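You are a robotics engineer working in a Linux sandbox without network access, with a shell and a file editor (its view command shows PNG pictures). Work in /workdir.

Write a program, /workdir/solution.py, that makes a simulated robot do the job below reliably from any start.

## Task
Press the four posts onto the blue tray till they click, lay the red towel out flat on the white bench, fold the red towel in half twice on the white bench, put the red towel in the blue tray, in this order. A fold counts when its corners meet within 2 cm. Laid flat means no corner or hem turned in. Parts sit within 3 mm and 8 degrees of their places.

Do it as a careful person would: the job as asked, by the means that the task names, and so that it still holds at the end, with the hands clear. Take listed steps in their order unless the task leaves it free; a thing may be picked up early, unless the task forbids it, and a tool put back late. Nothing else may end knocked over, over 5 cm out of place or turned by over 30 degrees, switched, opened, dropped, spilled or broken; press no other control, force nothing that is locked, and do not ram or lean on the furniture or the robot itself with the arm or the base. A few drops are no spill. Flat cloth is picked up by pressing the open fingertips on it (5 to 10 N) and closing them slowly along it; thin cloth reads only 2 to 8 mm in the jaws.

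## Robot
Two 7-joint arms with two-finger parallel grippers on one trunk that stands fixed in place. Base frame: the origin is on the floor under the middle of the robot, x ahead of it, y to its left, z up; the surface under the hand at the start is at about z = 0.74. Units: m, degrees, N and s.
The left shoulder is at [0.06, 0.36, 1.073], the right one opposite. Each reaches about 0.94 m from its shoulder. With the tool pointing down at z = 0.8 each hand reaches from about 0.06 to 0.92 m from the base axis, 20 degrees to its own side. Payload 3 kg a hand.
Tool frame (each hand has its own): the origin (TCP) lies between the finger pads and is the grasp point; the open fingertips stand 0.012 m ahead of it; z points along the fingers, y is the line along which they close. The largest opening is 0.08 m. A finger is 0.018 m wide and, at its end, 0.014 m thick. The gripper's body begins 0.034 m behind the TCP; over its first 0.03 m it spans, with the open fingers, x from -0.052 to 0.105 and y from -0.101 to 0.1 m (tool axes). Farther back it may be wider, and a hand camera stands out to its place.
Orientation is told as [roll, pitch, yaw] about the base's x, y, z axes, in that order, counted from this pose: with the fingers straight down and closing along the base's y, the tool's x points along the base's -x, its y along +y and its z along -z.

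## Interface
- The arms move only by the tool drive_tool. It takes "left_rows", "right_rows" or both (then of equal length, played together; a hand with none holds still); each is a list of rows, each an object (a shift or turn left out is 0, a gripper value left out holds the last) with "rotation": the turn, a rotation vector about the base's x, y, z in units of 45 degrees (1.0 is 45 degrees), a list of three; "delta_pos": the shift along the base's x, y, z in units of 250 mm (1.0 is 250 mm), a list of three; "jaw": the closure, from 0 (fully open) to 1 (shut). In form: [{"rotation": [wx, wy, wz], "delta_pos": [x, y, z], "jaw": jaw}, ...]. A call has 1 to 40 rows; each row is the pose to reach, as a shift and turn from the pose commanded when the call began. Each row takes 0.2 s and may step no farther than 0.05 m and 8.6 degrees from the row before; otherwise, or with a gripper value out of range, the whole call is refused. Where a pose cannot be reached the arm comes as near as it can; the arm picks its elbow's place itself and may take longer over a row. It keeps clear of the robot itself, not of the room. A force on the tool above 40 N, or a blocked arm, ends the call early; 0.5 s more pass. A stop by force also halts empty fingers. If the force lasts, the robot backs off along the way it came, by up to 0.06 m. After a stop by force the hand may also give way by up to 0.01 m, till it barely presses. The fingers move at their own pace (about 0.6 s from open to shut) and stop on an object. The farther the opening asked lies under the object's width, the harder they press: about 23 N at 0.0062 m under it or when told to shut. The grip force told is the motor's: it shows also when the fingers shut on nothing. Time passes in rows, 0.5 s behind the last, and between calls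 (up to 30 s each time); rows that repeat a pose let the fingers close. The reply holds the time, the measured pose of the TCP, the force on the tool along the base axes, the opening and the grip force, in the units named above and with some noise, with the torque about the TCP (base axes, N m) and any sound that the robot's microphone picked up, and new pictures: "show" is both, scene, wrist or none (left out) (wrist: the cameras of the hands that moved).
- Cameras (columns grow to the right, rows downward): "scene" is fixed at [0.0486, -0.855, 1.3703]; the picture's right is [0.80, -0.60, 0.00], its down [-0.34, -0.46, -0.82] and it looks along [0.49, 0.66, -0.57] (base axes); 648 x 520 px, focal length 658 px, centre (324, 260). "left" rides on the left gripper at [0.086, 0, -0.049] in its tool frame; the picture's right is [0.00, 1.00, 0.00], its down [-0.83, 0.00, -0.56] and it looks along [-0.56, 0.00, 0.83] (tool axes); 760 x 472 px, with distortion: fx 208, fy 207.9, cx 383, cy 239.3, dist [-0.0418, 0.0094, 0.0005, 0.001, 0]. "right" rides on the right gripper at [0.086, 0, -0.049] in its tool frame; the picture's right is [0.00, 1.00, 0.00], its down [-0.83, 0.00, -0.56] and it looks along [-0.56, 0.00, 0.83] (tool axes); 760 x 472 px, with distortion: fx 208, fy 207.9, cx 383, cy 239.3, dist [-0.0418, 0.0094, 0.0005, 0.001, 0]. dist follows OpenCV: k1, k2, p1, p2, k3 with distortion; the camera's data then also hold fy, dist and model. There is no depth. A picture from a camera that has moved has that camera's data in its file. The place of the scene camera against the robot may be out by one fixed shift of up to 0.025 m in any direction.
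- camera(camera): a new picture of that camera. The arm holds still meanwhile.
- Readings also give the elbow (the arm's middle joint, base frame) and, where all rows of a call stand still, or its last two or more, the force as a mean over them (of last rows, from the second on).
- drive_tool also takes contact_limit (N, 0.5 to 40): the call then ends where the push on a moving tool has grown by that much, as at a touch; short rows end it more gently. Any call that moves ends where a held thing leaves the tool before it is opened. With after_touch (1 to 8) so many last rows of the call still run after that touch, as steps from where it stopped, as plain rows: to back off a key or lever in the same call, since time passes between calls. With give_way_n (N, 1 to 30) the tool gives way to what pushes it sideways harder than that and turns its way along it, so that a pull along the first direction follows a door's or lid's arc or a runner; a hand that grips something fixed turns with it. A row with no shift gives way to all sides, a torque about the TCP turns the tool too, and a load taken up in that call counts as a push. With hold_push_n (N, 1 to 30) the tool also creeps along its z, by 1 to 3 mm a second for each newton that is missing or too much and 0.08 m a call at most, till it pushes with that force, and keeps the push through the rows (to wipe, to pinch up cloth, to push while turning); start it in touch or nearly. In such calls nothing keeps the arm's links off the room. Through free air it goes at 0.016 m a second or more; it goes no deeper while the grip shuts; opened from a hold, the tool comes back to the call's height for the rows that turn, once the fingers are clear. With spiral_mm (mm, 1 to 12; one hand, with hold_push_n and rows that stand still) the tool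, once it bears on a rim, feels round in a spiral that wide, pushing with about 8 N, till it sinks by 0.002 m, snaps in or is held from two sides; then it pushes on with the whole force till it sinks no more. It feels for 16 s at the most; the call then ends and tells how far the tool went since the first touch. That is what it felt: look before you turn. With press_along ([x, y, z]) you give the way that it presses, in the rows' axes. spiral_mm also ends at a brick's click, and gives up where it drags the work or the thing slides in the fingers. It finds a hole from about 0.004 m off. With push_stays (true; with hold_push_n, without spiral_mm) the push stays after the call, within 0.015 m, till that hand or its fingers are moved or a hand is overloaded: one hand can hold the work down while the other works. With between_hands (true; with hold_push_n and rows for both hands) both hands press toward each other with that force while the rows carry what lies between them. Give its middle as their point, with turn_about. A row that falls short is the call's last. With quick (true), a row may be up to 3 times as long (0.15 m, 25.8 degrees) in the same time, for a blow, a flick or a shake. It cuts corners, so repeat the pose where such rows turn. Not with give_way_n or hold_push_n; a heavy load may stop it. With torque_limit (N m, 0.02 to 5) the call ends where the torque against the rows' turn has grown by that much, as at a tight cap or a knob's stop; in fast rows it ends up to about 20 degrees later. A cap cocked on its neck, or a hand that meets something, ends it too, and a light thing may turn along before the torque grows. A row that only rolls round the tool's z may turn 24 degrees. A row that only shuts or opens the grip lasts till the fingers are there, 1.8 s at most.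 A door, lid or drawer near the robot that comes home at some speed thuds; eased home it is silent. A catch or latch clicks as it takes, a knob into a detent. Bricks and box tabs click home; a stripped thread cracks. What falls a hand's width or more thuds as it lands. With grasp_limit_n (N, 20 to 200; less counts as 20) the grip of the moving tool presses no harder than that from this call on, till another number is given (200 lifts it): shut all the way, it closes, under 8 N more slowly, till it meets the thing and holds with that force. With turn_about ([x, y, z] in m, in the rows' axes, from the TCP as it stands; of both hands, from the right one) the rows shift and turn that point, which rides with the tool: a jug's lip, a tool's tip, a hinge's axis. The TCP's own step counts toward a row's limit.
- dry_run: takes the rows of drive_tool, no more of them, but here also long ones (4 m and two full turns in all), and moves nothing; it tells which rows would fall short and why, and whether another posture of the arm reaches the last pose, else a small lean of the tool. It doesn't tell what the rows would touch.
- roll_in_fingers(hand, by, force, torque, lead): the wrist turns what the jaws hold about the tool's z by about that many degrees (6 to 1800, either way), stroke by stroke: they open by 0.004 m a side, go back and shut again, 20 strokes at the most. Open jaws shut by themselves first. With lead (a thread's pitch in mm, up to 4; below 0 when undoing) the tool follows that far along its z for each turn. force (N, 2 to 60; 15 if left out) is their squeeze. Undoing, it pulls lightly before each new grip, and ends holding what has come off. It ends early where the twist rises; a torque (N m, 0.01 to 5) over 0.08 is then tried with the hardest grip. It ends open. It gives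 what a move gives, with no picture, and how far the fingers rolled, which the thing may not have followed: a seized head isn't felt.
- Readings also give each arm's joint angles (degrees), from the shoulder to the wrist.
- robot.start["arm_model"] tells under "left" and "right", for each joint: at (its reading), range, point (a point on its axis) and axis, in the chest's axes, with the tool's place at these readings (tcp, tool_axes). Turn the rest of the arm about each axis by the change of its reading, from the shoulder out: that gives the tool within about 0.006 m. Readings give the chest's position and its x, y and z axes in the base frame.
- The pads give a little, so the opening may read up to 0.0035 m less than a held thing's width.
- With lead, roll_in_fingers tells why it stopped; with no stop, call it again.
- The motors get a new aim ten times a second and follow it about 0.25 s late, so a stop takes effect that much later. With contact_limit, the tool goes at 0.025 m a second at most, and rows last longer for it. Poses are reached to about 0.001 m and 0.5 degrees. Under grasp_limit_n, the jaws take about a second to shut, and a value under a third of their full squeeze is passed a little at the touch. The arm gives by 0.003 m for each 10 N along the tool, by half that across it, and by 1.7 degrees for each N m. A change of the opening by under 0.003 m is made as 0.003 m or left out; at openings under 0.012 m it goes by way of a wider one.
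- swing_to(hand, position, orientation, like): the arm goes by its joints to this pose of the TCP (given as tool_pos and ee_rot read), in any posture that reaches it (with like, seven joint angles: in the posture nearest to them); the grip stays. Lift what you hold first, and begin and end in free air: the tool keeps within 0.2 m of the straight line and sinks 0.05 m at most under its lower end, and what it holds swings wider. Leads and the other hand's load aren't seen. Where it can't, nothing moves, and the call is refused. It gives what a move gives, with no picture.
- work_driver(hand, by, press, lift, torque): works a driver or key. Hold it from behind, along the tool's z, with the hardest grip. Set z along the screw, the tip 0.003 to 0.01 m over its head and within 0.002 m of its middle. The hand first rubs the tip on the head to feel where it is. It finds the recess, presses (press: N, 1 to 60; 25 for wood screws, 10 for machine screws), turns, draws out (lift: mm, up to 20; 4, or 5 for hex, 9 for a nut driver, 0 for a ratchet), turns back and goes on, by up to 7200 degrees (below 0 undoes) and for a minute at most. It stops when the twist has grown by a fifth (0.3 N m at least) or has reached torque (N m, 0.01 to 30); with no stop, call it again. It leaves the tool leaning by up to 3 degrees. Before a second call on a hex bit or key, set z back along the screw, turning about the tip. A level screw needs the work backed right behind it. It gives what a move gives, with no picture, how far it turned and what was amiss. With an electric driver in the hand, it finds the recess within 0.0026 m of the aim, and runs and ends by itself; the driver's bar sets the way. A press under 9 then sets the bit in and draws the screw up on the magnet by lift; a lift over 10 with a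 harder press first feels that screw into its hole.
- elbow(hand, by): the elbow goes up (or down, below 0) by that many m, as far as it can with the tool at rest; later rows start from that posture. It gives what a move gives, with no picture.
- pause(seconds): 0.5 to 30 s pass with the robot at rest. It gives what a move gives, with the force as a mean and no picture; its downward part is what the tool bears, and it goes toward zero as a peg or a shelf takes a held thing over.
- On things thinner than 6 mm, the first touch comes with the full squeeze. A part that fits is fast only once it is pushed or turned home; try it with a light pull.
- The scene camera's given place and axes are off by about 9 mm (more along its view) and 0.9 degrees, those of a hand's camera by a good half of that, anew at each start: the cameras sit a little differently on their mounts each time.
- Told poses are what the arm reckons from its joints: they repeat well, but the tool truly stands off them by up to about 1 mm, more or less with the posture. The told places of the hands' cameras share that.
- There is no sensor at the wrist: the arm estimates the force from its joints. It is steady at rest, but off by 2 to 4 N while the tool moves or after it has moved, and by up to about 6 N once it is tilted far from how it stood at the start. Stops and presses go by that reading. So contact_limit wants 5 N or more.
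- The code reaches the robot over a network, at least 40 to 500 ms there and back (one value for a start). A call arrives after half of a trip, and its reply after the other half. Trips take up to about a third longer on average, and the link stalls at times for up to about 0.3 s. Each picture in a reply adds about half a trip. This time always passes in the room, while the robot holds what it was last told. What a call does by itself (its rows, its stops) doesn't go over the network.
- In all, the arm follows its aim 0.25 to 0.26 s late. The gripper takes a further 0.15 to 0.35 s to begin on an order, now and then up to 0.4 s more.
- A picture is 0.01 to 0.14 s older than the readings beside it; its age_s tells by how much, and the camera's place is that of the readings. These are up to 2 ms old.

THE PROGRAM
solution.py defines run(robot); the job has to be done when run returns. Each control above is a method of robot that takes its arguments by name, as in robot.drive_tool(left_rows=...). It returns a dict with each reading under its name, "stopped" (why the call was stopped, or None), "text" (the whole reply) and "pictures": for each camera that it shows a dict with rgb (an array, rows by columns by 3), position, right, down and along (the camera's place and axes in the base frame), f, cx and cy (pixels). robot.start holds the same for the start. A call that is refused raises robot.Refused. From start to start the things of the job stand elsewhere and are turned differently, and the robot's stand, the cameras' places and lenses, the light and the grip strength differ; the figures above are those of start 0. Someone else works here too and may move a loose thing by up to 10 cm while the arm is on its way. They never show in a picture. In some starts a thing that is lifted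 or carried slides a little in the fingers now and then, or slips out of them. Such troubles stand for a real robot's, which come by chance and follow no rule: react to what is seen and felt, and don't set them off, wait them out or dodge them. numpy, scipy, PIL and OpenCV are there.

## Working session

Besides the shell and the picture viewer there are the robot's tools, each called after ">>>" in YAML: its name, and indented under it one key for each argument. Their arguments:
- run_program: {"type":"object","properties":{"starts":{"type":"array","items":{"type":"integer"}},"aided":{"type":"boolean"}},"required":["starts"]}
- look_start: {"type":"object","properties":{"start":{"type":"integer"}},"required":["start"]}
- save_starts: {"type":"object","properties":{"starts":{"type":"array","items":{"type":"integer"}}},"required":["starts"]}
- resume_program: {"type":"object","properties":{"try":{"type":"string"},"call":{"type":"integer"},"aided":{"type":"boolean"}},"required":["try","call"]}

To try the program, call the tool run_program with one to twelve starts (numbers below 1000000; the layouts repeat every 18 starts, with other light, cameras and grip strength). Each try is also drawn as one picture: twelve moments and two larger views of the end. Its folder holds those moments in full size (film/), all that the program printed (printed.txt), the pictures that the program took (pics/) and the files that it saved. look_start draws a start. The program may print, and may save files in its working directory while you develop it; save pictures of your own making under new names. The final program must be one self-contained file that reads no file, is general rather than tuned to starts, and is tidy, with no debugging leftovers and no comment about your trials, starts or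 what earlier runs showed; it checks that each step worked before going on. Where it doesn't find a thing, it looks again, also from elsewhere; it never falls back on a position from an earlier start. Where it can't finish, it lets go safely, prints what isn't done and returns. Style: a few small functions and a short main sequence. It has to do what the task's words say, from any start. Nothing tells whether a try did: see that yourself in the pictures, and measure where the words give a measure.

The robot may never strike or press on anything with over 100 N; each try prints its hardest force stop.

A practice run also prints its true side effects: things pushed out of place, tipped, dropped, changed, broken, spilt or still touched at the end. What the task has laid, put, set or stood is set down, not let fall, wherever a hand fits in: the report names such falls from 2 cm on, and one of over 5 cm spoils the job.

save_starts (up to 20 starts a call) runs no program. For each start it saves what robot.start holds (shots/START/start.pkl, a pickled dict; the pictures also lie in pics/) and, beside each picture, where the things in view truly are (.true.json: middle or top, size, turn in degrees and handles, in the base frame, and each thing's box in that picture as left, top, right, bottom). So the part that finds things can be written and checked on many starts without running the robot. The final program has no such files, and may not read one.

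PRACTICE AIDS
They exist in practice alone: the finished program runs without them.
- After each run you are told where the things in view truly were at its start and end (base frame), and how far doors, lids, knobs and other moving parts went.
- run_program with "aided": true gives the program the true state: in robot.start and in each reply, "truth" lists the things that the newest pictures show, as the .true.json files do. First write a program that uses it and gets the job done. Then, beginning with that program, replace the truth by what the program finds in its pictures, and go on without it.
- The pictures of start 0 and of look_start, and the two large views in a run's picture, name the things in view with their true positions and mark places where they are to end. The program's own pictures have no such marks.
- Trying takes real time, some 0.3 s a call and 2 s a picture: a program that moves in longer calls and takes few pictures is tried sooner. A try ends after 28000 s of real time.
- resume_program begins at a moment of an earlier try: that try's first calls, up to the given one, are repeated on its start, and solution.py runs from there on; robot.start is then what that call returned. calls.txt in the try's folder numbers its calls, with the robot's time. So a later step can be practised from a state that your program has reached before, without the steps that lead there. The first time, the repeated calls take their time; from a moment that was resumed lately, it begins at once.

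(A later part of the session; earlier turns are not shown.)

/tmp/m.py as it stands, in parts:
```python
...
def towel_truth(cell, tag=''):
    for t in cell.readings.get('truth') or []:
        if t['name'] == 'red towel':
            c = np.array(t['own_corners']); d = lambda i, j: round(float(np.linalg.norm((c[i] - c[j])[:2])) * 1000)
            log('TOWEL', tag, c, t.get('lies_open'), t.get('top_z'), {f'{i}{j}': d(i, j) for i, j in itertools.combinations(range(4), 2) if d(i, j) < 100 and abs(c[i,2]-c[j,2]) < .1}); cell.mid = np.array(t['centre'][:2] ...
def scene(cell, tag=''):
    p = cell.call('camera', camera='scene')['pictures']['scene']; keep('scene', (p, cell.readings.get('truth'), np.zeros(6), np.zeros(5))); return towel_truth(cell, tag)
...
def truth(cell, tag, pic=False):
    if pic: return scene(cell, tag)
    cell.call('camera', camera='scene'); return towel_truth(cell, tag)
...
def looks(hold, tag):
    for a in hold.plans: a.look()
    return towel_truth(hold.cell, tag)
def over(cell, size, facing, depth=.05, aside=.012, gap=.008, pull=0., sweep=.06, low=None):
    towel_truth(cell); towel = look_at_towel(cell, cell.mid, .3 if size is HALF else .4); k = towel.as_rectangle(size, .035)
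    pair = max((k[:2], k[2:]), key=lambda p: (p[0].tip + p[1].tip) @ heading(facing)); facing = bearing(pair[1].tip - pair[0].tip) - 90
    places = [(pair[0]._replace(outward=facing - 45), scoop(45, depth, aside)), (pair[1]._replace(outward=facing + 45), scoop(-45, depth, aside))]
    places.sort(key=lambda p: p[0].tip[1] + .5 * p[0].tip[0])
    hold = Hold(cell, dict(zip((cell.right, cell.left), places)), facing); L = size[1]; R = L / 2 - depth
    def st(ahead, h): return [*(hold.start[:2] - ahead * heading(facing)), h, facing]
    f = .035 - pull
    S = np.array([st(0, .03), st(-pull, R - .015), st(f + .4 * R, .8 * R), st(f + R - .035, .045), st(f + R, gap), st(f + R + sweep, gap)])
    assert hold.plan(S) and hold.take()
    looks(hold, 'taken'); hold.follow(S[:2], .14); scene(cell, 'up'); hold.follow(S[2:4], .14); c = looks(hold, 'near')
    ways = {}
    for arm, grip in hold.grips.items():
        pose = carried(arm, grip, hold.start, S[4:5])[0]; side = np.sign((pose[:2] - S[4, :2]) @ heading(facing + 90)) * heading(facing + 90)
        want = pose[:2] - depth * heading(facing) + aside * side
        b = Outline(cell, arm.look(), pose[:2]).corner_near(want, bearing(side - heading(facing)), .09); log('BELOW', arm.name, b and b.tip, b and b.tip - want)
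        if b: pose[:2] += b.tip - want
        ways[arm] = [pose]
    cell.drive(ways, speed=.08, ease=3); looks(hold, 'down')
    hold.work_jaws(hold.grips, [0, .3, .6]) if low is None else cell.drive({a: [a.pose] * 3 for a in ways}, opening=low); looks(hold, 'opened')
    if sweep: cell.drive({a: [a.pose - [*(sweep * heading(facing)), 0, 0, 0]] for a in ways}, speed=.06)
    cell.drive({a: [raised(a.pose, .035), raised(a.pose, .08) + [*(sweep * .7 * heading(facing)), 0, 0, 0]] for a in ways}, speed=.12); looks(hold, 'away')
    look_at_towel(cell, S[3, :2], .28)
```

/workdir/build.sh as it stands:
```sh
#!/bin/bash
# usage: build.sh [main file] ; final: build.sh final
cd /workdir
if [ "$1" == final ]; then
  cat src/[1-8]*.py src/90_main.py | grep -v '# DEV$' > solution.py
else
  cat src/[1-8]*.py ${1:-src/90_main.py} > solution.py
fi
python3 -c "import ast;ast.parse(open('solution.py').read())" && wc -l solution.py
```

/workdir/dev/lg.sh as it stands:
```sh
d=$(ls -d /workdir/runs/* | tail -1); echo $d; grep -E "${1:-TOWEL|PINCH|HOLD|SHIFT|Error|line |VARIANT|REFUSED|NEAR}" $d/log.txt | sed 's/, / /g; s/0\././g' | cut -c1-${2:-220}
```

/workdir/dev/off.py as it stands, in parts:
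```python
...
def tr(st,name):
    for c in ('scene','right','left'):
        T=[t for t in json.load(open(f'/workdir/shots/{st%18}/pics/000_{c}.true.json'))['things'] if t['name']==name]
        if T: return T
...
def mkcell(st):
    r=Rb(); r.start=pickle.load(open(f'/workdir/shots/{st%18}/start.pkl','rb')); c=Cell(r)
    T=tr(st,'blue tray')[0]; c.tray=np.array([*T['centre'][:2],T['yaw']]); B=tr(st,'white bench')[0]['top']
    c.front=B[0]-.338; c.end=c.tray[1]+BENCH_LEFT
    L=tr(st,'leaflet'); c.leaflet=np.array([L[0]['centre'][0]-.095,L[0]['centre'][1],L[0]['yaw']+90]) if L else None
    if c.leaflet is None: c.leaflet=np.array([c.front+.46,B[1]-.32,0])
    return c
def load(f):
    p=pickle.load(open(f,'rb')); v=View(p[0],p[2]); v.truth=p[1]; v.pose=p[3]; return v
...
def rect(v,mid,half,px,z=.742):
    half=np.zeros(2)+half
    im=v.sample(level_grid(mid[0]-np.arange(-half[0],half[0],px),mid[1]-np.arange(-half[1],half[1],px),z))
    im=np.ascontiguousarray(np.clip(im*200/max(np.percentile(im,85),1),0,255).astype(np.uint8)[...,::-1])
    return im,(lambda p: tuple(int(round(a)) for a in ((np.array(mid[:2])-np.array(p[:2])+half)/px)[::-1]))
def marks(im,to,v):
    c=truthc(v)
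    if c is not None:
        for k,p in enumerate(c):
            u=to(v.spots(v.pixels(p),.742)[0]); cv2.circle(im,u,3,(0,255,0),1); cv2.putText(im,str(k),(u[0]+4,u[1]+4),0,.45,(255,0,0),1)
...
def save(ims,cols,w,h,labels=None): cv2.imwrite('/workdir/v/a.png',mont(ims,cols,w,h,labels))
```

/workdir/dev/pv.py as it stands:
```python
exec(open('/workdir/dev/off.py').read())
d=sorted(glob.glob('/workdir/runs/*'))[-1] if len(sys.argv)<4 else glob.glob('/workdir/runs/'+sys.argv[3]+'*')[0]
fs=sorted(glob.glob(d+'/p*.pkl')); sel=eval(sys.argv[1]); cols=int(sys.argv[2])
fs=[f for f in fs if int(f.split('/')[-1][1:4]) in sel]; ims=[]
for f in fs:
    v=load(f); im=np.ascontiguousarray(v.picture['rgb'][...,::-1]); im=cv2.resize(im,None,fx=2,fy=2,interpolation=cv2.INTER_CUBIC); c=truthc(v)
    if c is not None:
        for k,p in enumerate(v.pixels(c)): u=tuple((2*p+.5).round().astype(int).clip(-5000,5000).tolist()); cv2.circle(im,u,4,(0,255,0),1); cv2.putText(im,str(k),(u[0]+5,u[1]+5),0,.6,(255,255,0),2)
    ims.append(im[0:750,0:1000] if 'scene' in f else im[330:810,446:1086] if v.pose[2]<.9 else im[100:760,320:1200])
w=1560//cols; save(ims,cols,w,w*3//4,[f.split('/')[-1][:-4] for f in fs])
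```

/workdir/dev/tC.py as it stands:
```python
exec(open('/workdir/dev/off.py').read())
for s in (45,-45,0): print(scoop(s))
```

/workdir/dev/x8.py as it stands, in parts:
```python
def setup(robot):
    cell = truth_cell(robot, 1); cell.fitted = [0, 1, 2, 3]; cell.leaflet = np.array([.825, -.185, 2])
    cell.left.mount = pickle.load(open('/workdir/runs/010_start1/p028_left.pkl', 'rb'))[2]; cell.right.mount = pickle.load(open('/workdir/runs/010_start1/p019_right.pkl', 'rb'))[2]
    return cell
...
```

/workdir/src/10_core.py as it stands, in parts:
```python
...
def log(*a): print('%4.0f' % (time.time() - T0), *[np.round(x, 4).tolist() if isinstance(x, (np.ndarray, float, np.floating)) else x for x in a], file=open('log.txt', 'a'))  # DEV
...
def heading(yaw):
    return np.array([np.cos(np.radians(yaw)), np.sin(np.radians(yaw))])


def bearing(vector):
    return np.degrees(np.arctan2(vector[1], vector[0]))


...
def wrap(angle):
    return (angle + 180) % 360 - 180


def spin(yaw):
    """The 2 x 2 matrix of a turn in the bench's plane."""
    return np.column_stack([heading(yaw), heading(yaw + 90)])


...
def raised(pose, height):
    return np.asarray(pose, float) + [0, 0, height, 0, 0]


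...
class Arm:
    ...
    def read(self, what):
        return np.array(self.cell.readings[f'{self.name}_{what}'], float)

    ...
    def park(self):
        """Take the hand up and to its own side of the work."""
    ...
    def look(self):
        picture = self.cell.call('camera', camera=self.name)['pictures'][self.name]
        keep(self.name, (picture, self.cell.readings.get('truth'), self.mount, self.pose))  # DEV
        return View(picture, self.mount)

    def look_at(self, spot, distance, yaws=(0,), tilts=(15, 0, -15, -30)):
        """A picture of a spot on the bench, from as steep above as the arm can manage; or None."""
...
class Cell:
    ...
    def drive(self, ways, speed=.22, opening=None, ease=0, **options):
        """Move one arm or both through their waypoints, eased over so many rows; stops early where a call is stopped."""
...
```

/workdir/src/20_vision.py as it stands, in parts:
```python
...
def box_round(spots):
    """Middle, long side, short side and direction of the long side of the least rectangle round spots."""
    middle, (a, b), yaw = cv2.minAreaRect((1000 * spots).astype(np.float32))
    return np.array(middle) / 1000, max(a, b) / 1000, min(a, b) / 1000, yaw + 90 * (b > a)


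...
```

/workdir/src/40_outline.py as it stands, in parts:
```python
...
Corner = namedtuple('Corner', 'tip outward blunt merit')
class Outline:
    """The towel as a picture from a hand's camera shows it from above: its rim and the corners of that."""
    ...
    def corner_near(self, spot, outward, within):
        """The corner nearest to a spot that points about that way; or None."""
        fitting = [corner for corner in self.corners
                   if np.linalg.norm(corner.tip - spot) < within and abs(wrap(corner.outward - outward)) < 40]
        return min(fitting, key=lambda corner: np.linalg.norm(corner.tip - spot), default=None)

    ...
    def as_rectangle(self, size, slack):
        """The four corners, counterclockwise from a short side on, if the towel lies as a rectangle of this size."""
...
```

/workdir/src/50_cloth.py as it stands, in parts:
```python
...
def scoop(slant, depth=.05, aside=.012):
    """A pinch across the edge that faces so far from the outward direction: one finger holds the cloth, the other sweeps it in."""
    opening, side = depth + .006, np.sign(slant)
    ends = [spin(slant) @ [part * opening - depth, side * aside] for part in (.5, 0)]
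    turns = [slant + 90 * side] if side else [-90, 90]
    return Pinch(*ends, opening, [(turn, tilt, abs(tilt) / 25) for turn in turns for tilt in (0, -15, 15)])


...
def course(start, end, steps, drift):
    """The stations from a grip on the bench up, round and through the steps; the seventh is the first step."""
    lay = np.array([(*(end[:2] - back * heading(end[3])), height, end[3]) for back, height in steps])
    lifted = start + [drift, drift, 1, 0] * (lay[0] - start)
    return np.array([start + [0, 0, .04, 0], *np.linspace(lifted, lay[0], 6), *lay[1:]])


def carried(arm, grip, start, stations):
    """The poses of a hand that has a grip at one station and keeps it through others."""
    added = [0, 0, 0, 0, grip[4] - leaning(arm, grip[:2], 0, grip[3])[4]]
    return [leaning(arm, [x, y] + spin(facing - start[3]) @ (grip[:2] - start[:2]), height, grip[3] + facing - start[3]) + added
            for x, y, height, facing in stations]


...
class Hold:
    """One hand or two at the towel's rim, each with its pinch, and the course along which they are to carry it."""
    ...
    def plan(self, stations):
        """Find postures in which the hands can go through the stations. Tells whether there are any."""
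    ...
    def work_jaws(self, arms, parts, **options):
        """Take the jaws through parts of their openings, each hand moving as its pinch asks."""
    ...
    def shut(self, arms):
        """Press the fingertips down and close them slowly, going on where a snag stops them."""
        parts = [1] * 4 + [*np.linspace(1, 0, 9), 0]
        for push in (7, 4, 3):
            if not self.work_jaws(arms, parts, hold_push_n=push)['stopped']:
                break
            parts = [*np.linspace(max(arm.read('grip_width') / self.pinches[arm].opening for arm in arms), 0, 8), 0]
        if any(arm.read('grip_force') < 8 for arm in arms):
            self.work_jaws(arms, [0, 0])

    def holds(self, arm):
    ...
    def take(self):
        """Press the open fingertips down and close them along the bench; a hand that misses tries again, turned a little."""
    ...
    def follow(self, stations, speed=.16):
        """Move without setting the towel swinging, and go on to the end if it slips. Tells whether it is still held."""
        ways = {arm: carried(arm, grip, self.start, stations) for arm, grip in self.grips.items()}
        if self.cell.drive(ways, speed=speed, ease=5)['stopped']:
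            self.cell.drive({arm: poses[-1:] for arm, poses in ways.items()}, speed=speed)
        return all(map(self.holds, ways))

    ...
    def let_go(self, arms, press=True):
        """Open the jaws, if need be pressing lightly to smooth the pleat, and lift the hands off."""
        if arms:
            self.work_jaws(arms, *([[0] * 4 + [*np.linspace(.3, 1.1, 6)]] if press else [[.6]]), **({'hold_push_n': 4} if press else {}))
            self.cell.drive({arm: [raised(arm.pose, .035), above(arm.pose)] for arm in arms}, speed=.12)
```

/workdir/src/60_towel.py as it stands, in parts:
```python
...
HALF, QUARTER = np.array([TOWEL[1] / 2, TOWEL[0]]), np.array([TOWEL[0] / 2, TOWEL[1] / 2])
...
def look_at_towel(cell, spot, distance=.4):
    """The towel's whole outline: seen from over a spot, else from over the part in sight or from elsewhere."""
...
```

View /workdir/v/a.png

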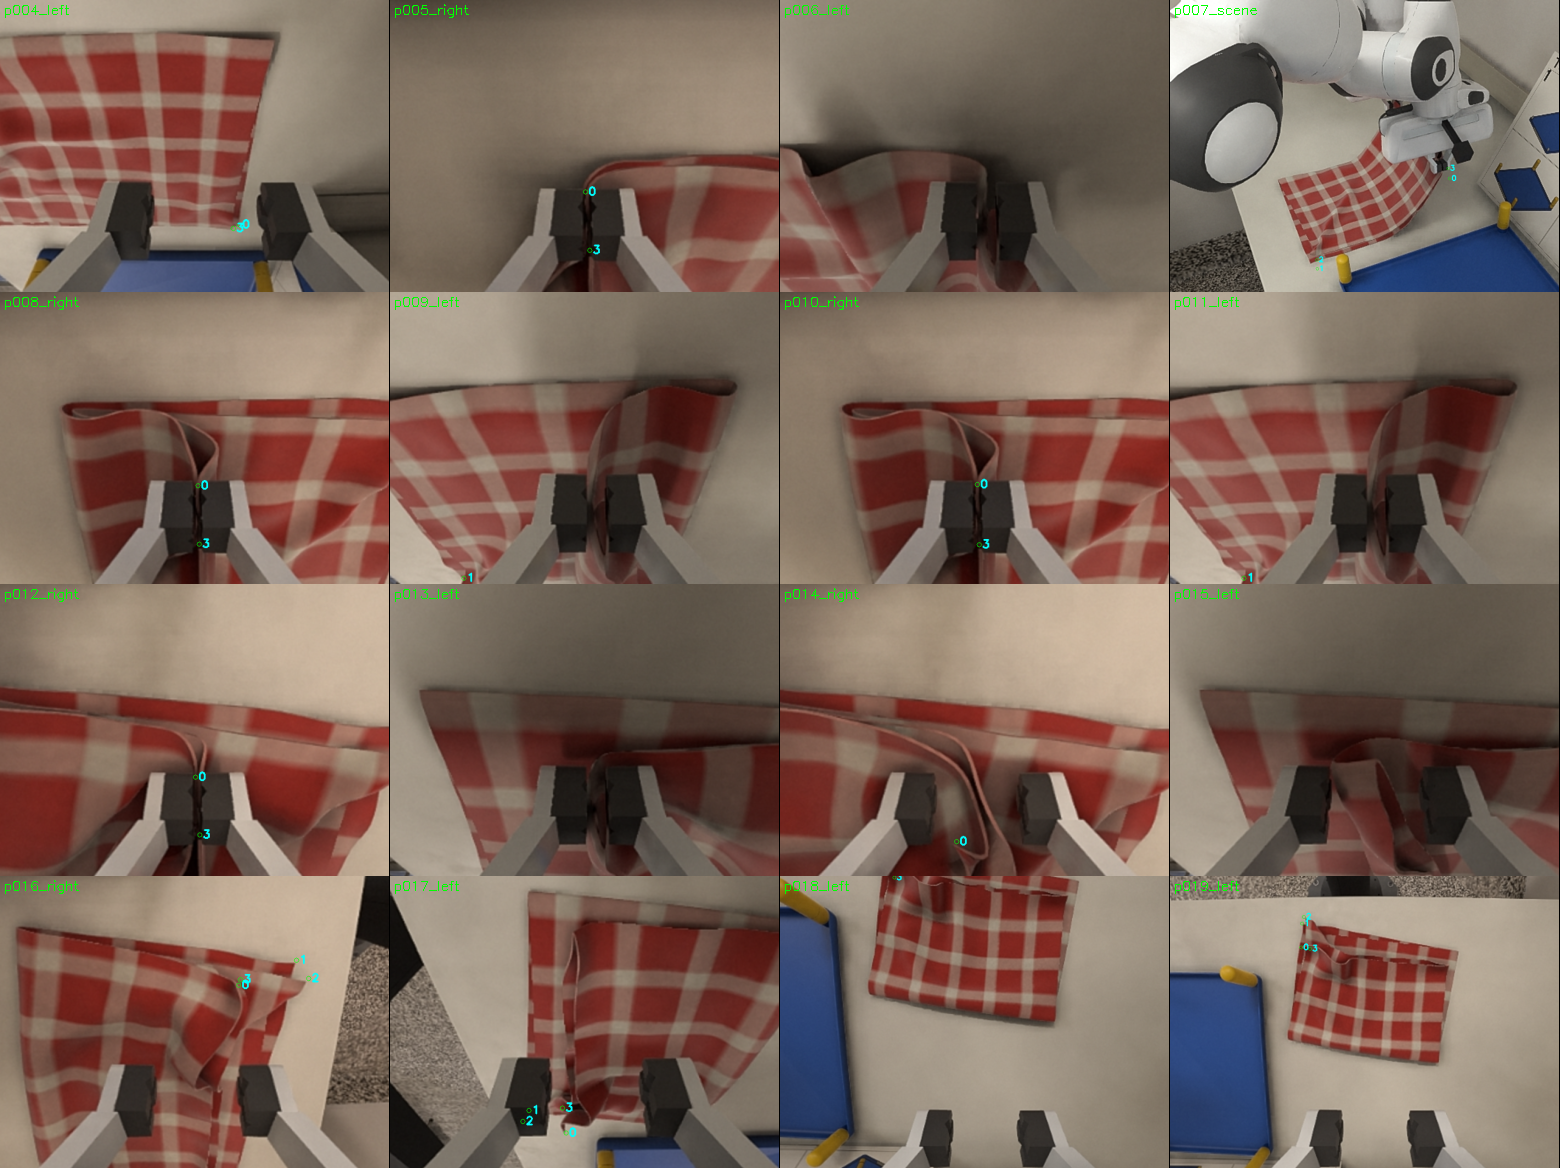

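```bash
cd /workdir; grep -h -B3 "PINCH" runs/04[3-8]*/log.txt | grep "  t " | sed 's/, / /g' | awk '{for(i=1;i<=NF;i++) if($i=="w") print $(i+1), $(i+2)}' | awk '{ if ($2<15) print }' | sort | uniq -c | sort -k2 | head -40; cat runs/048_start1/calls.txt | tail -42 | cut -c1-220
```

```text
      1 0.0 0.0
      1 0.0017 0.0
      1 0.0021 3.3
      1 0.0025 3.9
      1 0.0025 4.8
      1 0.0026 4.9
      1 0.0026 5.6
      1 0.0026 9.6
      1 0.0026 9.7
      1 0.0027 10.6
      1 0.0027 5.4
      1 0.0027 5.8
      1 0.0029 10.7
      1 0.0029 3.9
      1 0.0029 5.7
      1 0.003 10.3
      1 0.003 10.4
      1 0.003 4.2
      1 0.003 4.3
      2 0.003 5.5
      1 0.0031 12.7
      1 0.0031 3.4
      1 0.0031 3.7
      1 0.0031 8.5
      1 0.0032 3.4
      1 0.0032 4.0
      1 0.0032 4.6
      1 0.0032 6.2
      1 0.0032 6.4
      1 0.0032 6.7
      1 0.0033 5.9
      1 0.0034 7.8
      1 0.0035 3.7
      1 0.0035 6.0
      1 0.0036 4.2
      1 0.0036 8.5
      1 0.0038 4.0
      1 0.0039 11.3
      1 0.0039 8.5
      1 0.0039 8.6
180 367.9 s drive_tool
181 369.9 s drive_tool
182 371.8 s swing_to
183 377.0 s swing_to
184 377.1 s camera
185 378.3 s swing_to
186 378.4 s camera
187 379.6 s swing_to
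188 379.7 s camera
189 383.0 s swing_to
190 385.8 s swing_to
191 385.9 s camera
192 386.2 s camera
193 387.6 s drive_tool
194 389.6 s drive_tool
195 393.1 s drive_tool
196 394.1 s drive_tool
197 395.1 s drive_tool
198 395.2 s camera
199 395.4 s camera
200 397.9 s drive_tool
201 398.1 s camera
202 401.1 s drive_tool
203 401.2 s camera
204 401.4 s camera
205 401.6 s camera
206 401.9 s camera
207 404.7 s drive_tool
208 404.8 s camera
209 405.0 s camera
210 406.4 s drive_tool
211 406.5 s camera
212 406.7 s camera
213 408.7 s drive_tool
214 410.4 s drive_tool
215 410.6 s camera
216 410.8 s camera
217 413.1 s swing_to
218 416.0 s swing_to
219 416.1 s camera
220 417.6 s swing_to
221 417.7 s camera
```

```bash
cd /workdir; cat > dev/tD.py <<'E'
exec(open('/workdir/dev/off.py').read())
run=glob.glob('/workdir/runs/'+sys.argv[1]+'*')[0]; st=int(run.split('start')[1]); c=mkcell(st); c.end=tr(st,'white bench')[0]['top'][1]+.615
ims=[];labs=[]; half=float(sys.argv[3]) if len(sys.argv)>3 else .25
for n in eval(sys.argv[2]):
    f=glob.glob(run+'/p%03d*'%n)[0]; v=load(f); o=Outline(c,v); im,to=rect(v,o.middle,half,half/250); marks(im,to,v)
    for p,k in zip(o.rim,o.cut): cv2.circle(im,to(p),0,(255,0,255) if k else (255,255,0))
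    for k in o.corners: cv2.circle(im,to(k.tip),5,(0,0,0)); cv2.putText(im,'%.1f %d'%(k.merit,1000*k.blunt),to(k.tip+.03*heading(k.outward)),0,.45,(0,0,0),1)
    cv2.drawMarker(im,to(v.pose),(255,0,0)); ims.append(im); labs.append(f.split('/')[-1][:-4])
    if n==eval(sys.argv[2])[-1]: print([t for t in v.truth or [] if 'towel' in t['name']])
save(ims,min(len(ims),3),500,500,labs)
E
python3 dev/tD.py 048 '[10,11,12,13,16,19]' .2
```

```text
[{'name': 'red towel', 'centre': [0.51, 0.08, 0.745], 'corners': [[0.392, -0.026, 0.741], [0.578, -0.059, 0.743], [0.614, 0.197, 0.755], [0.433, 0.224, 0.741]], 'top_z': 0.782, 'own_corners': [[0.436, -0.02, 0.767], [0.392, -0.026, 0.741], [0.389, -0.018, 0.756], [0.431, -0.014, 0.744]], 'lies_open': 0.28}, {'name': 'towel tray', 'top': [0.631, -0.226, 0.745], 'size': [0.244, 0.324], 'yaw': 88.0}]
```

View /workdir/v/a.png

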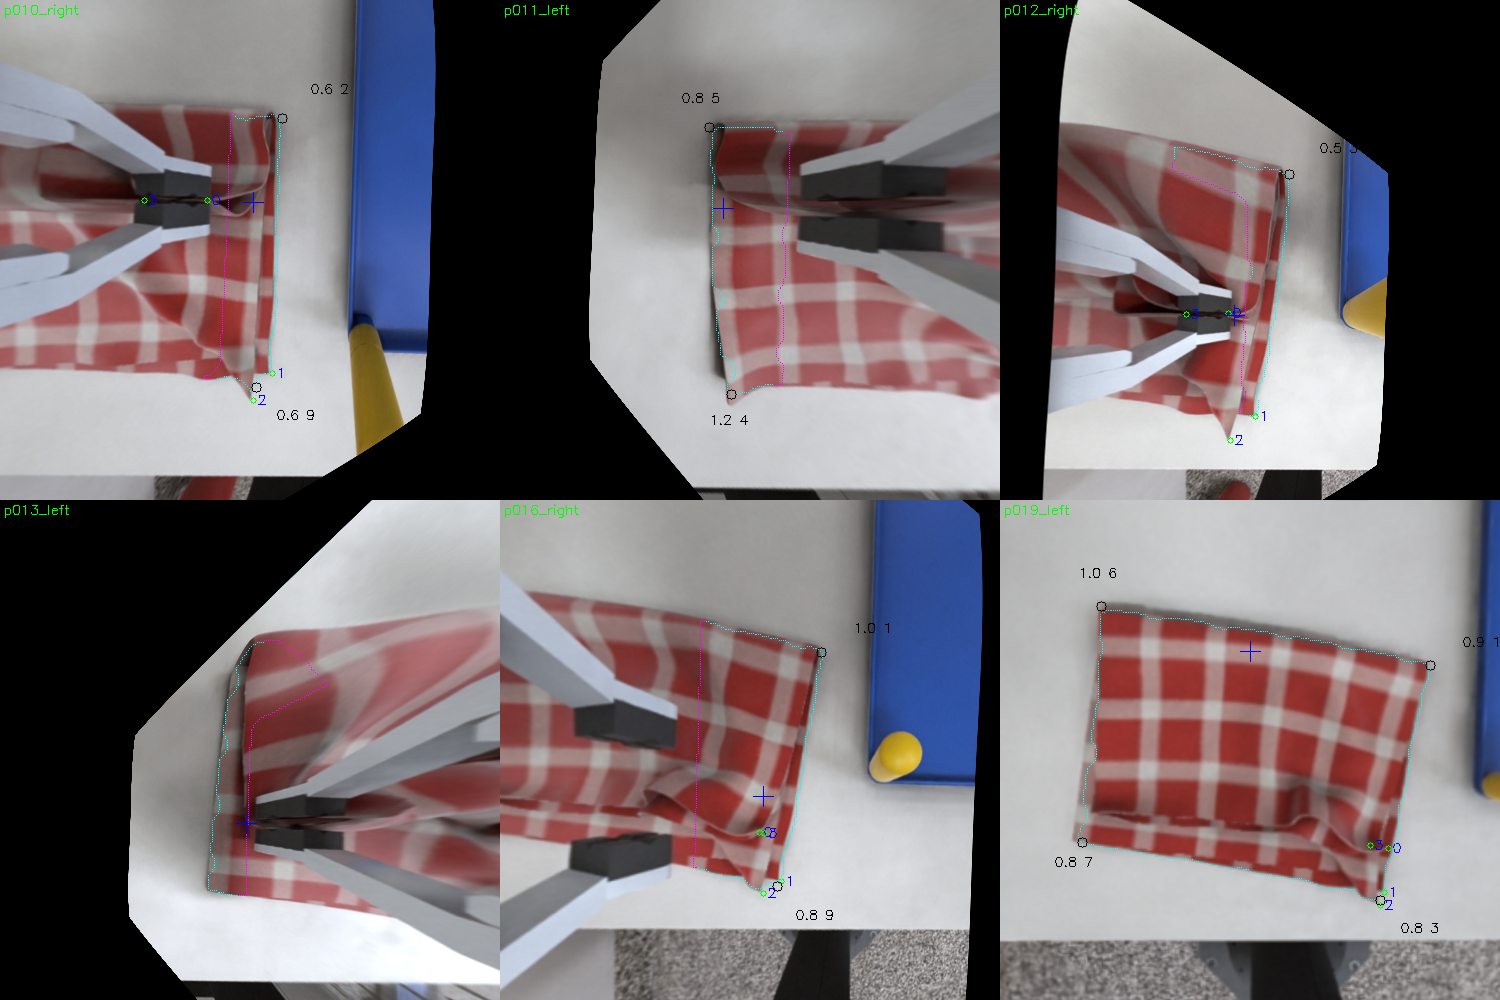

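```bash
cd /workdir; python3 - <<'E'
s=open('src/50_cloth.py').read()
s=s.replace('''        parts = [1] * 4 + [*np.linspace(1, 0, 9), 0]
''','''        parts = [1] * 4 + [*np.linspace(1, .3, 7), 0, 0]
''').replace("for arm in arms), 0, 8), 0]","for arm in arms), .3, 6), 0, 0]")
s=s.replace('''        if any(arm.read('grip_force') < 8 for arm in arms):
            self.work_jaws(arms, [0, 0])
''','')
open('src/50_cloth.py','w').write(s)
s=open('dev/x8.py').read()
a=s.index('def over(')
s=s[:a]+'''def over(cell, size, facing, depth=.05, aside=.012, gap=.008, path=None, sweep=.06, low=.03, then=None):
    towel_truth(cell); towel = look_at_towel(cell, cell.mid, .35 if size is HALF else .45); k = towel.as_rectangle(size, .035)
    pair = max((k[:2], k[2:]), key=lambda p: (p[0].tip + p[1].tip) @ heading(facing)); facing = bearing(pair[1].tip - pair[0].tip) - 90
    places = [(pair[0]._replace(outward=facing - 45), scoop(45, depth, aside)), (pair[1]._replace(outward=facing + 45), scoop(-45, depth, aside))]
    places.sort(key=lambda p: p[0].tip[1] + .5 * p[0].tip[0])
    hold = Hold(cell, dict(zip((cell.right, cell.left), places)), facing); L = size[1]; R = L / 2 - depth
    def st(ahead, h): return [*(hold.start[:2] - ahead * heading(facing)), h, facing]
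    S = np.array([st(0, .03), *[st(*p) for p in path[:-1]], st(path[-1], gap), st(path[-1] + sweep, gap)])
    assert hold.plan(S) and hold.take()
    towel_truth(cell, 'taken'); hold.follow(S[:2], .14); truth(cell, 'up'); hold.follow(S[2:-2], .14)
    ways = {}; shifts = []
    for arm, grip in hold.grips.items():
        pose = carried(arm, grip, hold.start, S[-2:-1])[0]; side = np.sign((pose[:2] - S[-2, :2]) @ heading(facing + 90)) * heading(facing + 90)
        want = pose[:2] - depth * heading(facing) + aside * side
        o = Outline(cell, arm.look(), pose[:2]); b = o.corner_near(want, bearing(side - heading(facing)), .09)
        log('BELOW', arm.name, b and b.tip, b and b.tip - want, 'length', np.ptp(o.rim @ heading(facing)))
        shifts.append(b.tip - want if b else np.zeros(2)); ways[arm] = [pose]
    towel_truth(cell, 'near')
    for (arm, (pose,)), s in zip(ways.items(), shifts): pose[:2] += spin(facing) @ [s @ heading(facing), shifts[0] @ heading(facing + 90)]
    cell.drive({a: [p + [*(.02 * heading(facing)), .025, 0, 0], p] for a, (p,) in ways.items()}, speed=.1, ease=3); looks(hold, 'down')
    cell.drive({a: [a.pose, a.pose, a.pose - [*(sweep * heading(facing)), 0, 0, 0]] for a in ways}, speed=.06, opening=low)
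    cell.drive({a: [raised(a.pose, .035), raised(a.pose, .08) + [*(sweep * .7 * heading(facing)), 0, 0, 0]] for a in ways}, speed=.12); looks(hold, 'away')
    towel = look_at_towel(cell, S[-3, :2], .33)
    if then: then(cell, towel, facing)
def carry(cell, towel, facing, steps=((.30, .155), (.24, .10), (.16, .05), (.05, .035), (0, .012))):
    middle, length, width, yaw = box_round(towel.rim); out = facing + wrap(2 * (yaw + 90 - facing)) / 2
    edge = Corner(middle + width / 2 * heading(out), out, None, 0); into = cell.tray[2] - 180
    hold = Hold(cell, {cell.right: (edge, scoop(0))}, out); end = np.array([*(cell.tray[:2] + .0375 * heading(into)), 0, out + wrap(into - out)])
    assert hold.plan(course(hold.start, end, steps, .3)) and hold.take()
    looks(hold, 'taken'); hold.follow(hold.stations[:7], .15); scene(cell, 'hung'); looks(hold, 'hung'); hold.follow(hold.stations[6:], .12); looks(hold, 'down'); hold.let_go(hold.grips)
    cell.right.park(); cell.right.look_at(cell.tray[:2], .3); scene(cell, 'end')
'''
open('dev/x8.py','w').write(s)
E
echo "over, dict(size=HALF, facing=0, path=[(0,.14),(.07,.125),(.125,.07),.185], then=carry)" > dev/queue; cat dev/x_base.py dev/x8.py > /tmp/m.py; ./build.sh /tmp/m.py
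```

```text
1343 solution.py
```

>>> resume_program:
  try: "040_start1"
  call: 184
  aided: true

```text
start 1: the program ran to its end; ended at 445 s after 44 calls; force stops 0; side effects: none; picture: runs/049_start1/film.png
truly, at the start (base frame, m): blue tray middle [0.63, -0.227, 0.755], turned 88.0 degrees; yellow post middle [0.491, 0.0, 0.75], turned -133.0 degrees; yellow post middle [0.749, 0.073, 0.75], turned 139.0 degrees; yellow post middle [0.622, 0.064, 0.75], turned -41.0 degrees; yellow post middle [0.4, -0.058, 0.75], turned 81.0 degrees; red towel middle [0.621, 0.287, 0.761], its own corners [[0.538, 0.173, 0.741], [0.605, 0.211, 0.742], [0.756, 0.262, 0.741], [0.588, 0.446, 0.741]], 24% lying open; white bench top [0.693, 0.17, 0.74], turned 90.0 degrees; towel tray top [0.63, -0.227, 0.745], turned 88.0 degrees; leaflet middle [0.914, -0.182, 0.873], turned -89.0 degrees
truly, at the end (base frame, m): blue tray middle [0.631, -0.226, 0.755], turned 88.0 degrees; yellow post middle [0.782, -0.344, 0.784], turned -139.0 degrees; yellow post middle [0.474, -0.336, 0.784], turned 48.0 degrees; yellow post middle [0.48, -0.108, 0.784], turned 119.0 degrees; yellow post middle [0.788, -0.116, 0.784], turned 138.0 degrees; red towel middle [0.622, -0.21, 0.755], its own corners [[0.482, -0.201, 0.76], [0.595, -0.116, 0.746], [0.526, -0.143, 0.746], [0.476, -0.182, 0.75]], 23% lying open; white bench top [0.693, 0.17, 0.74], turned 90.0 degrees; towel tray top [0.631, -0.226, 0.745], turned 88.0 degrees; leaflet middle [0.914, -0.182, 0.873], turned -89.0 degrees
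```

```bash
cd /workdir; bash dev/lg.sh 'TOWEL|PINCH|BELOW|HOLD|kept|Error|line' 200; python3 dev/pv.py 'range(4,30)' 4
```

```text
/workdir/runs/049_start1
   1 TOWEL  [[.754 -.036 .741] [.401 -.031 .741] [.403 -.027 .761] [.746 -.037 .745]] .5 .761 {'03': 8 '12': 4}
   6 kept 1 left
   6 TOWEL seen [[.754 -.036 .741] [.401 -.031 .741] [.403 -.027 .761] [.746 -.037 .745]] .5 .761 {'03': 8 '12': 4}
   6 HOLD ['right' 'left'] [.7048 .0913 .0 -2.2447] [.46 .1009 .008 -2.2447] [.6 .5829]
  19 kept 2 right
  21 kept 3 left
  68 PINCH ['right' 'left'] [.0032 .0076]
  68 TOWEL taken [[.703 -.023 .748] [.405 -.03 .741] [.406 -.025 .761] [.703 -.018 .767]] .45 .775 {'03': 5 '12': 5}
  95 TOWEL up [[.701 -.023 .88] [.46 -.037 .741] [.465 -.034 .76] [.7 -.018 .899]] .37 .906 {'03': 5 '12': 6}
 122 kept 4 right
 122 BELOW right [.4577 -.034] [-.0073 -.0074] length .2018
 126 kept 5 left
 126 BELOW left [.4602 .2026] [-.0148 -.0249] length .207
 126 TOWEL near [[.577 -.02 .81] [.46 -.037 .741] [.465 -.034 .76] [.576 -.012 .829]] .28 .835 {'03': 8 '12': 6}
 155 kept 6 right
 159 kept 7 left
 159 TOWEL down [[.509 -.023 .75] [.452 -.04 .741] [.454 -.035 .758] [.508 -.016 .769]] .26 .774 {'01': 59 '02': 56 '03': 7 '12': 5 '13': 61 '23': 57}
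 175 kept 8 right
 177 kept 9 left
 177 TOWEL away [[.465 -.033 .76] [.451 -.039 .741] [.449 -.033 .747] [.461 -.025 .752]] .26 .764 {'01': 15 '02': 16 '03': 9 '12': 6 '13': 17 '23': 14}
 187 kept 10 left
 187 TOWEL seen [[.465 -.033 .76] [.451 -.039 .741] [.449 -.033 .747] [.461 -.025 .752]] .26 .764 {'01': 15 '02': 16 '03': 9 '12': 6 '13': 17 '23': 14}
 187 HOLD ['right'] [.5854 .081 .0 -3.2245] [.6287 -.2645 .012 -92.0] [.0]
 195 kept 11 right
 221 PINCH ['right'] [.004]
 223 kept 12 right
 223 TOWEL taken [[.475 -.045 .761] [.46 -.05 .741] [.458 -.047 .747] [.469 -.039 .752]] .23 .782 {'01': 16 '02': 17 '03': 8 '12': 4 '13': 14 '23': 14}
 252 kept 13 scene
 252 TOWEL hung [[.551 .044 .775] [.614 -.027 .741] [.559 .017 .75] [.558 .036 .761]] .1 .926 {'01': 95 '02': 28 '03': 11 '12': 70 '13': 84 '23': 19}
 255 kept 14 right
 255 TOWEL hung [[.551 .044 .775] [.614 -.027 .741] [.559 .017 .75] [.559 .036 .761]] .1 .926 {'01': 95 '02': 28 '03': 11 '12': 70 '13': 84 '23': 19}
 289 kept 15 right
 289 TOWEL down [[.483 -.193 .76] [.595 -.109 .746] [.528 -.135 .746] [.478 -.174 .751]] .22 .786 {'02': 73 '03': 20 '12': 72 '23': 63}
 327 kept 16 right
 329 kept 17 scene
 329 TOWEL end [[.482 -.201 .76] [.595 -.116 .746] [.526 -.143 .746] [.476 -.182 .75]] .23 .785 {'02': 73 '03': 20 '12': 74 '23': 63}
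```

View /workdir/v/a.png

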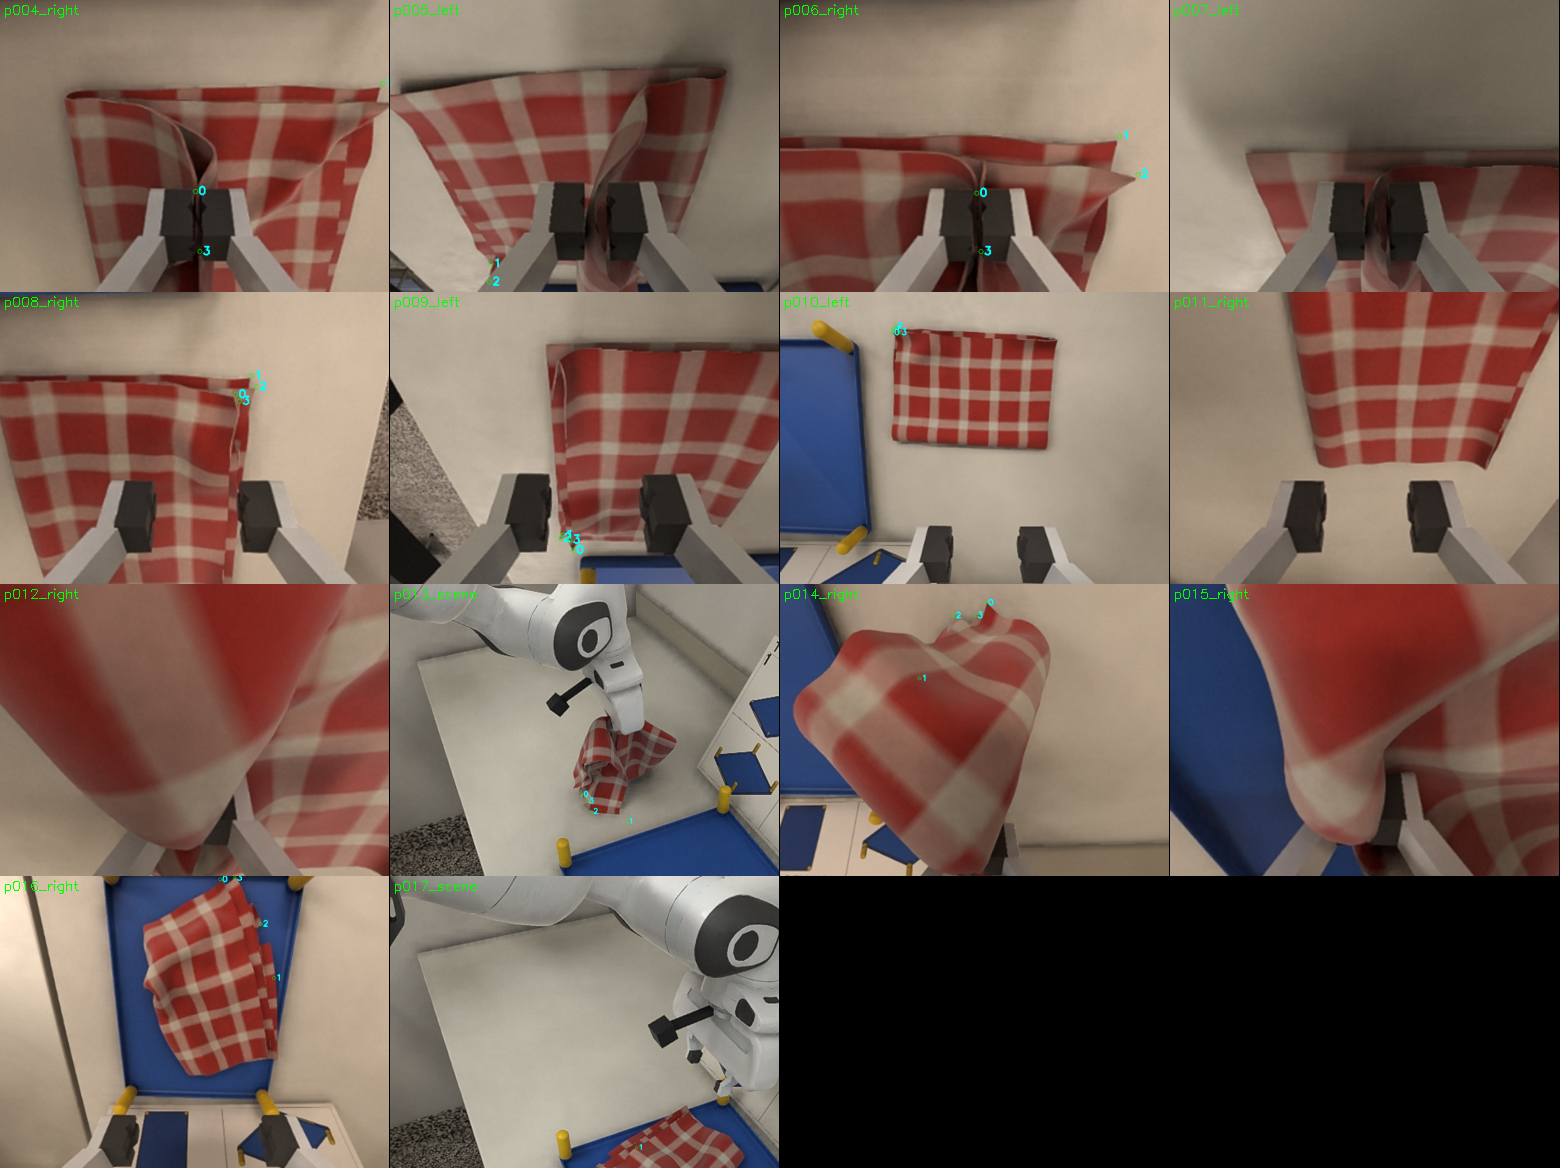

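```bash
cd /workdir; tail -24 runs/049_start1/calls.txt | tr '\n' ';'; cat >> dev/x8.py <<'E'
def drag(cell, facing=0, depth=.04, lift=.03, axle=.09):
    towel_truth(cell); towel = look_at_towel(cell, cell.mid, .33)
    middle, length, width, yaw = box_round(towel.rim); out = facing + wrap(2 * (yaw + 90 - facing)) / 2
    edge = Corner(middle + width / 2 * heading(out), out, None, 0); into = out + wrap(cell.tray[2] - 180 - out)
    hold = Hold(cell, {cell.right: (edge, scoop(0, depth))}, out)
    a0 = hold.start[:2] - axle * heading(out); stage = cell.tray[:2] - (.125 + .03 + depth) * heading(into); a1 = stage - axle * heading(into)
    S = [[*(a0 + (a1 - a0) * u + axle * heading(out + (into - out) * u)), .008, out + (into - out) * u] for u in np.linspace(0, 1, 7)]
    end = cell.tray[:2] + (.0875 - depth) * heading(into)
    S = np.array(S + [[*(stage + .02 * heading(into)), lift, into], [*(stage + .12 * heading(into)), lift, into], [*(end - .03 * heading(into)), .02, into], [*end, .01, into]])
    assert hold.plan(S) and hold.take()
    scene(cell, 'taken'); hold.follow(S[:7], .1); scene(cell, 'staged'); hold.follow(S[7:9], .08); scene(cell, 'rim'); hold.follow(S[9:], .08); scene(cell, 'down'); hold.let_go(hold.grips)
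    cell.right.park(); cell.right.look_at(cell.tray[:2], .3); towel_truth(cell, 'end')
E
echo "drag, dict()" > dev/queue; cat dev/x_base.py dev/x8.py > /tmp/m.py; ./build.sh /tmp/m.py
```

```text
205 405.4 s camera;206 405.6 s camera;207 408.0 s swing_to;208 411.0 s swing_to;209 411.1 s camera;210 414.1 s swing_to;211 416.6 s swing_to;212 416.7 s camera;213 418.1 s drive_tool;214 420.1 s drive_tool;215 423.3 s drive_tool;216 424.3 s drive_tool;217 424.4 s camera;218 430.3 s drive_tool;219 430.4 s camera;220 430.6 s camera;221 435.7 s drive_tool;222 435.8 s camera;223 438.5 s drive_tool;224 440.3 s drive_tool;225 442.3 s swing_to;226 444.5 s swing_to;227 444.6 s camera;228 444.8 s camera;1355 solution.py
```

>>> resume_program:
  try: "049_start1"
  call: 209
  aided: true

```text
start 1: the program ran to its end; ended at 446 s after 21 calls; force stops 0; side effects: none; picture: runs/050_start1/film.png
truly, at the start (base frame, m): blue tray middle [0.63, -0.227, 0.755], turned 88.0 degrees; yellow post middle [0.491, 0.0, 0.75], turned -133.0 degrees; yellow post middle [0.749, 0.073, 0.75], turned 139.0 degrees; yellow post middle [0.622, 0.064, 0.75], turned -41.0 degrees; yellow post middle [0.4, -0.058, 0.75], turned 81.0 degrees; red towel middle [0.621, 0.287, 0.761], its own corners [[0.538, 0.173, 0.741], [0.605, 0.211, 0.742], [0.756, 0.262, 0.741], [0.588, 0.446, 0.741]], 24% lying open; white bench top [0.693, 0.17, 0.74], turned 90.0 degrees; towel tray top [0.63, -0.227, 0.745], turned 88.0 degrees; leaflet middle [0.914, -0.182, 0.873], turned -89.0 degrees
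truly, at the end (base frame, m): blue tray middle [0.631, -0.226, 0.755], turned 88.0 degrees; yellow post middle [0.782, -0.344, 0.784], turned -139.0 degrees; yellow post middle [0.474, -0.336, 0.784], turned 48.0 degrees; yellow post middle [0.48, -0.108, 0.784], turned 119.0 degrees; yellow post middle [0.788, -0.116, 0.784], turned 138.0 degrees; red towel middle [0.624, -0.208, 0.749], its own corners [[0.506, -0.15, 0.764], [0.493, -0.118, 0.746], [0.495, -0.118, 0.754], [0.505, -0.136, 0.756]], 27% lying open; white bench top [0.693, 0.17, 0.74], turned 90.0 degrees; towel tray top [0.631, -0.226, 0.745], turned 88.0 degrees; leaflet middle [0.914, -0.182, 0.873], turned -89.0 degrees
```

```bash
cd /workdir; bash dev/lg.sh 'TOWEL|PINCH|BELOW|HOLD|kept|Error|line' 200; python3 dev/pv.py 'range(1,30)' 3
```

```text
/workdir/runs/050_start1
 163 TOWEL  [[.465 -.033 .76] [.451 -.039 .741] [.449 -.033 .747] [.461 -.025 .752]] .26 .764 {'01': 15 '02': 16 '03': 9 '12': 6 '13': 17 '23': 14}
 167 kept 1 left
 167 TOWEL seen [[.465 -.033 .76] [.451 -.039 .741] [.449 -.033 .747] [.461 -.025 .752]] .26 .764 {'01': 15 '02': 16 '03': 9 '12': 6 '13': 17 '23': 14}
 168 HOLD ['right'] [.5955 .0808 .0 -3.4833] [.6283 -.2745 .01 -92.0] [.0]
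 180 kept 2 right
 214 PINCH ['right'] [.004]
 216 kept 3 scene
 216 TOWEL taken [[.469 -.038 .76] [.455 -.041 .741] [.453 -.037 .747] [.464 -.03 .752]] .23 .77 {'01': 14 '02': 16 '03': 9 '12': 4 '13': 14 '23': 13}
 251 kept 4 scene
 251 TOWEL staged [[.468 .002 .76] [.451 .003 .741] [.453 .007 .747] [.466 .004 .752]] .24 .774 {'01': 17 '02': 16 '03': 3 '12': 4 '13': 15 '23': 13}
 277 kept 5 scene
 277 TOWEL rim [[.507 -.029 .759] [.488 -.012 .741] [.492 -.01 .748] [.503 -.021 .752]] .24 .794 {'01': 25 '02': 24 '03': 9 '12': 4 '13': 17 '23': 16}
 303 kept 6 scene
 303 TOWEL down [[.505 -.145 .764] [.491 -.114 .746] [.494 -.114 .754] [.503 -.131 .756]] .26 .774 {'01': 34 '02': 33 '03': 14 '12': 3 '13': 21 '23': 19}
 338 kept 7 right
 338 TOWEL end [[.506 -.15 .764] [.493 -.118 .746] [.495 -.118 .754] [.505 -.136 .756]] .27 .769 {'01': 35 '02': 34 '03': 14 '12': 2 '13': 22 '23': 21}
```

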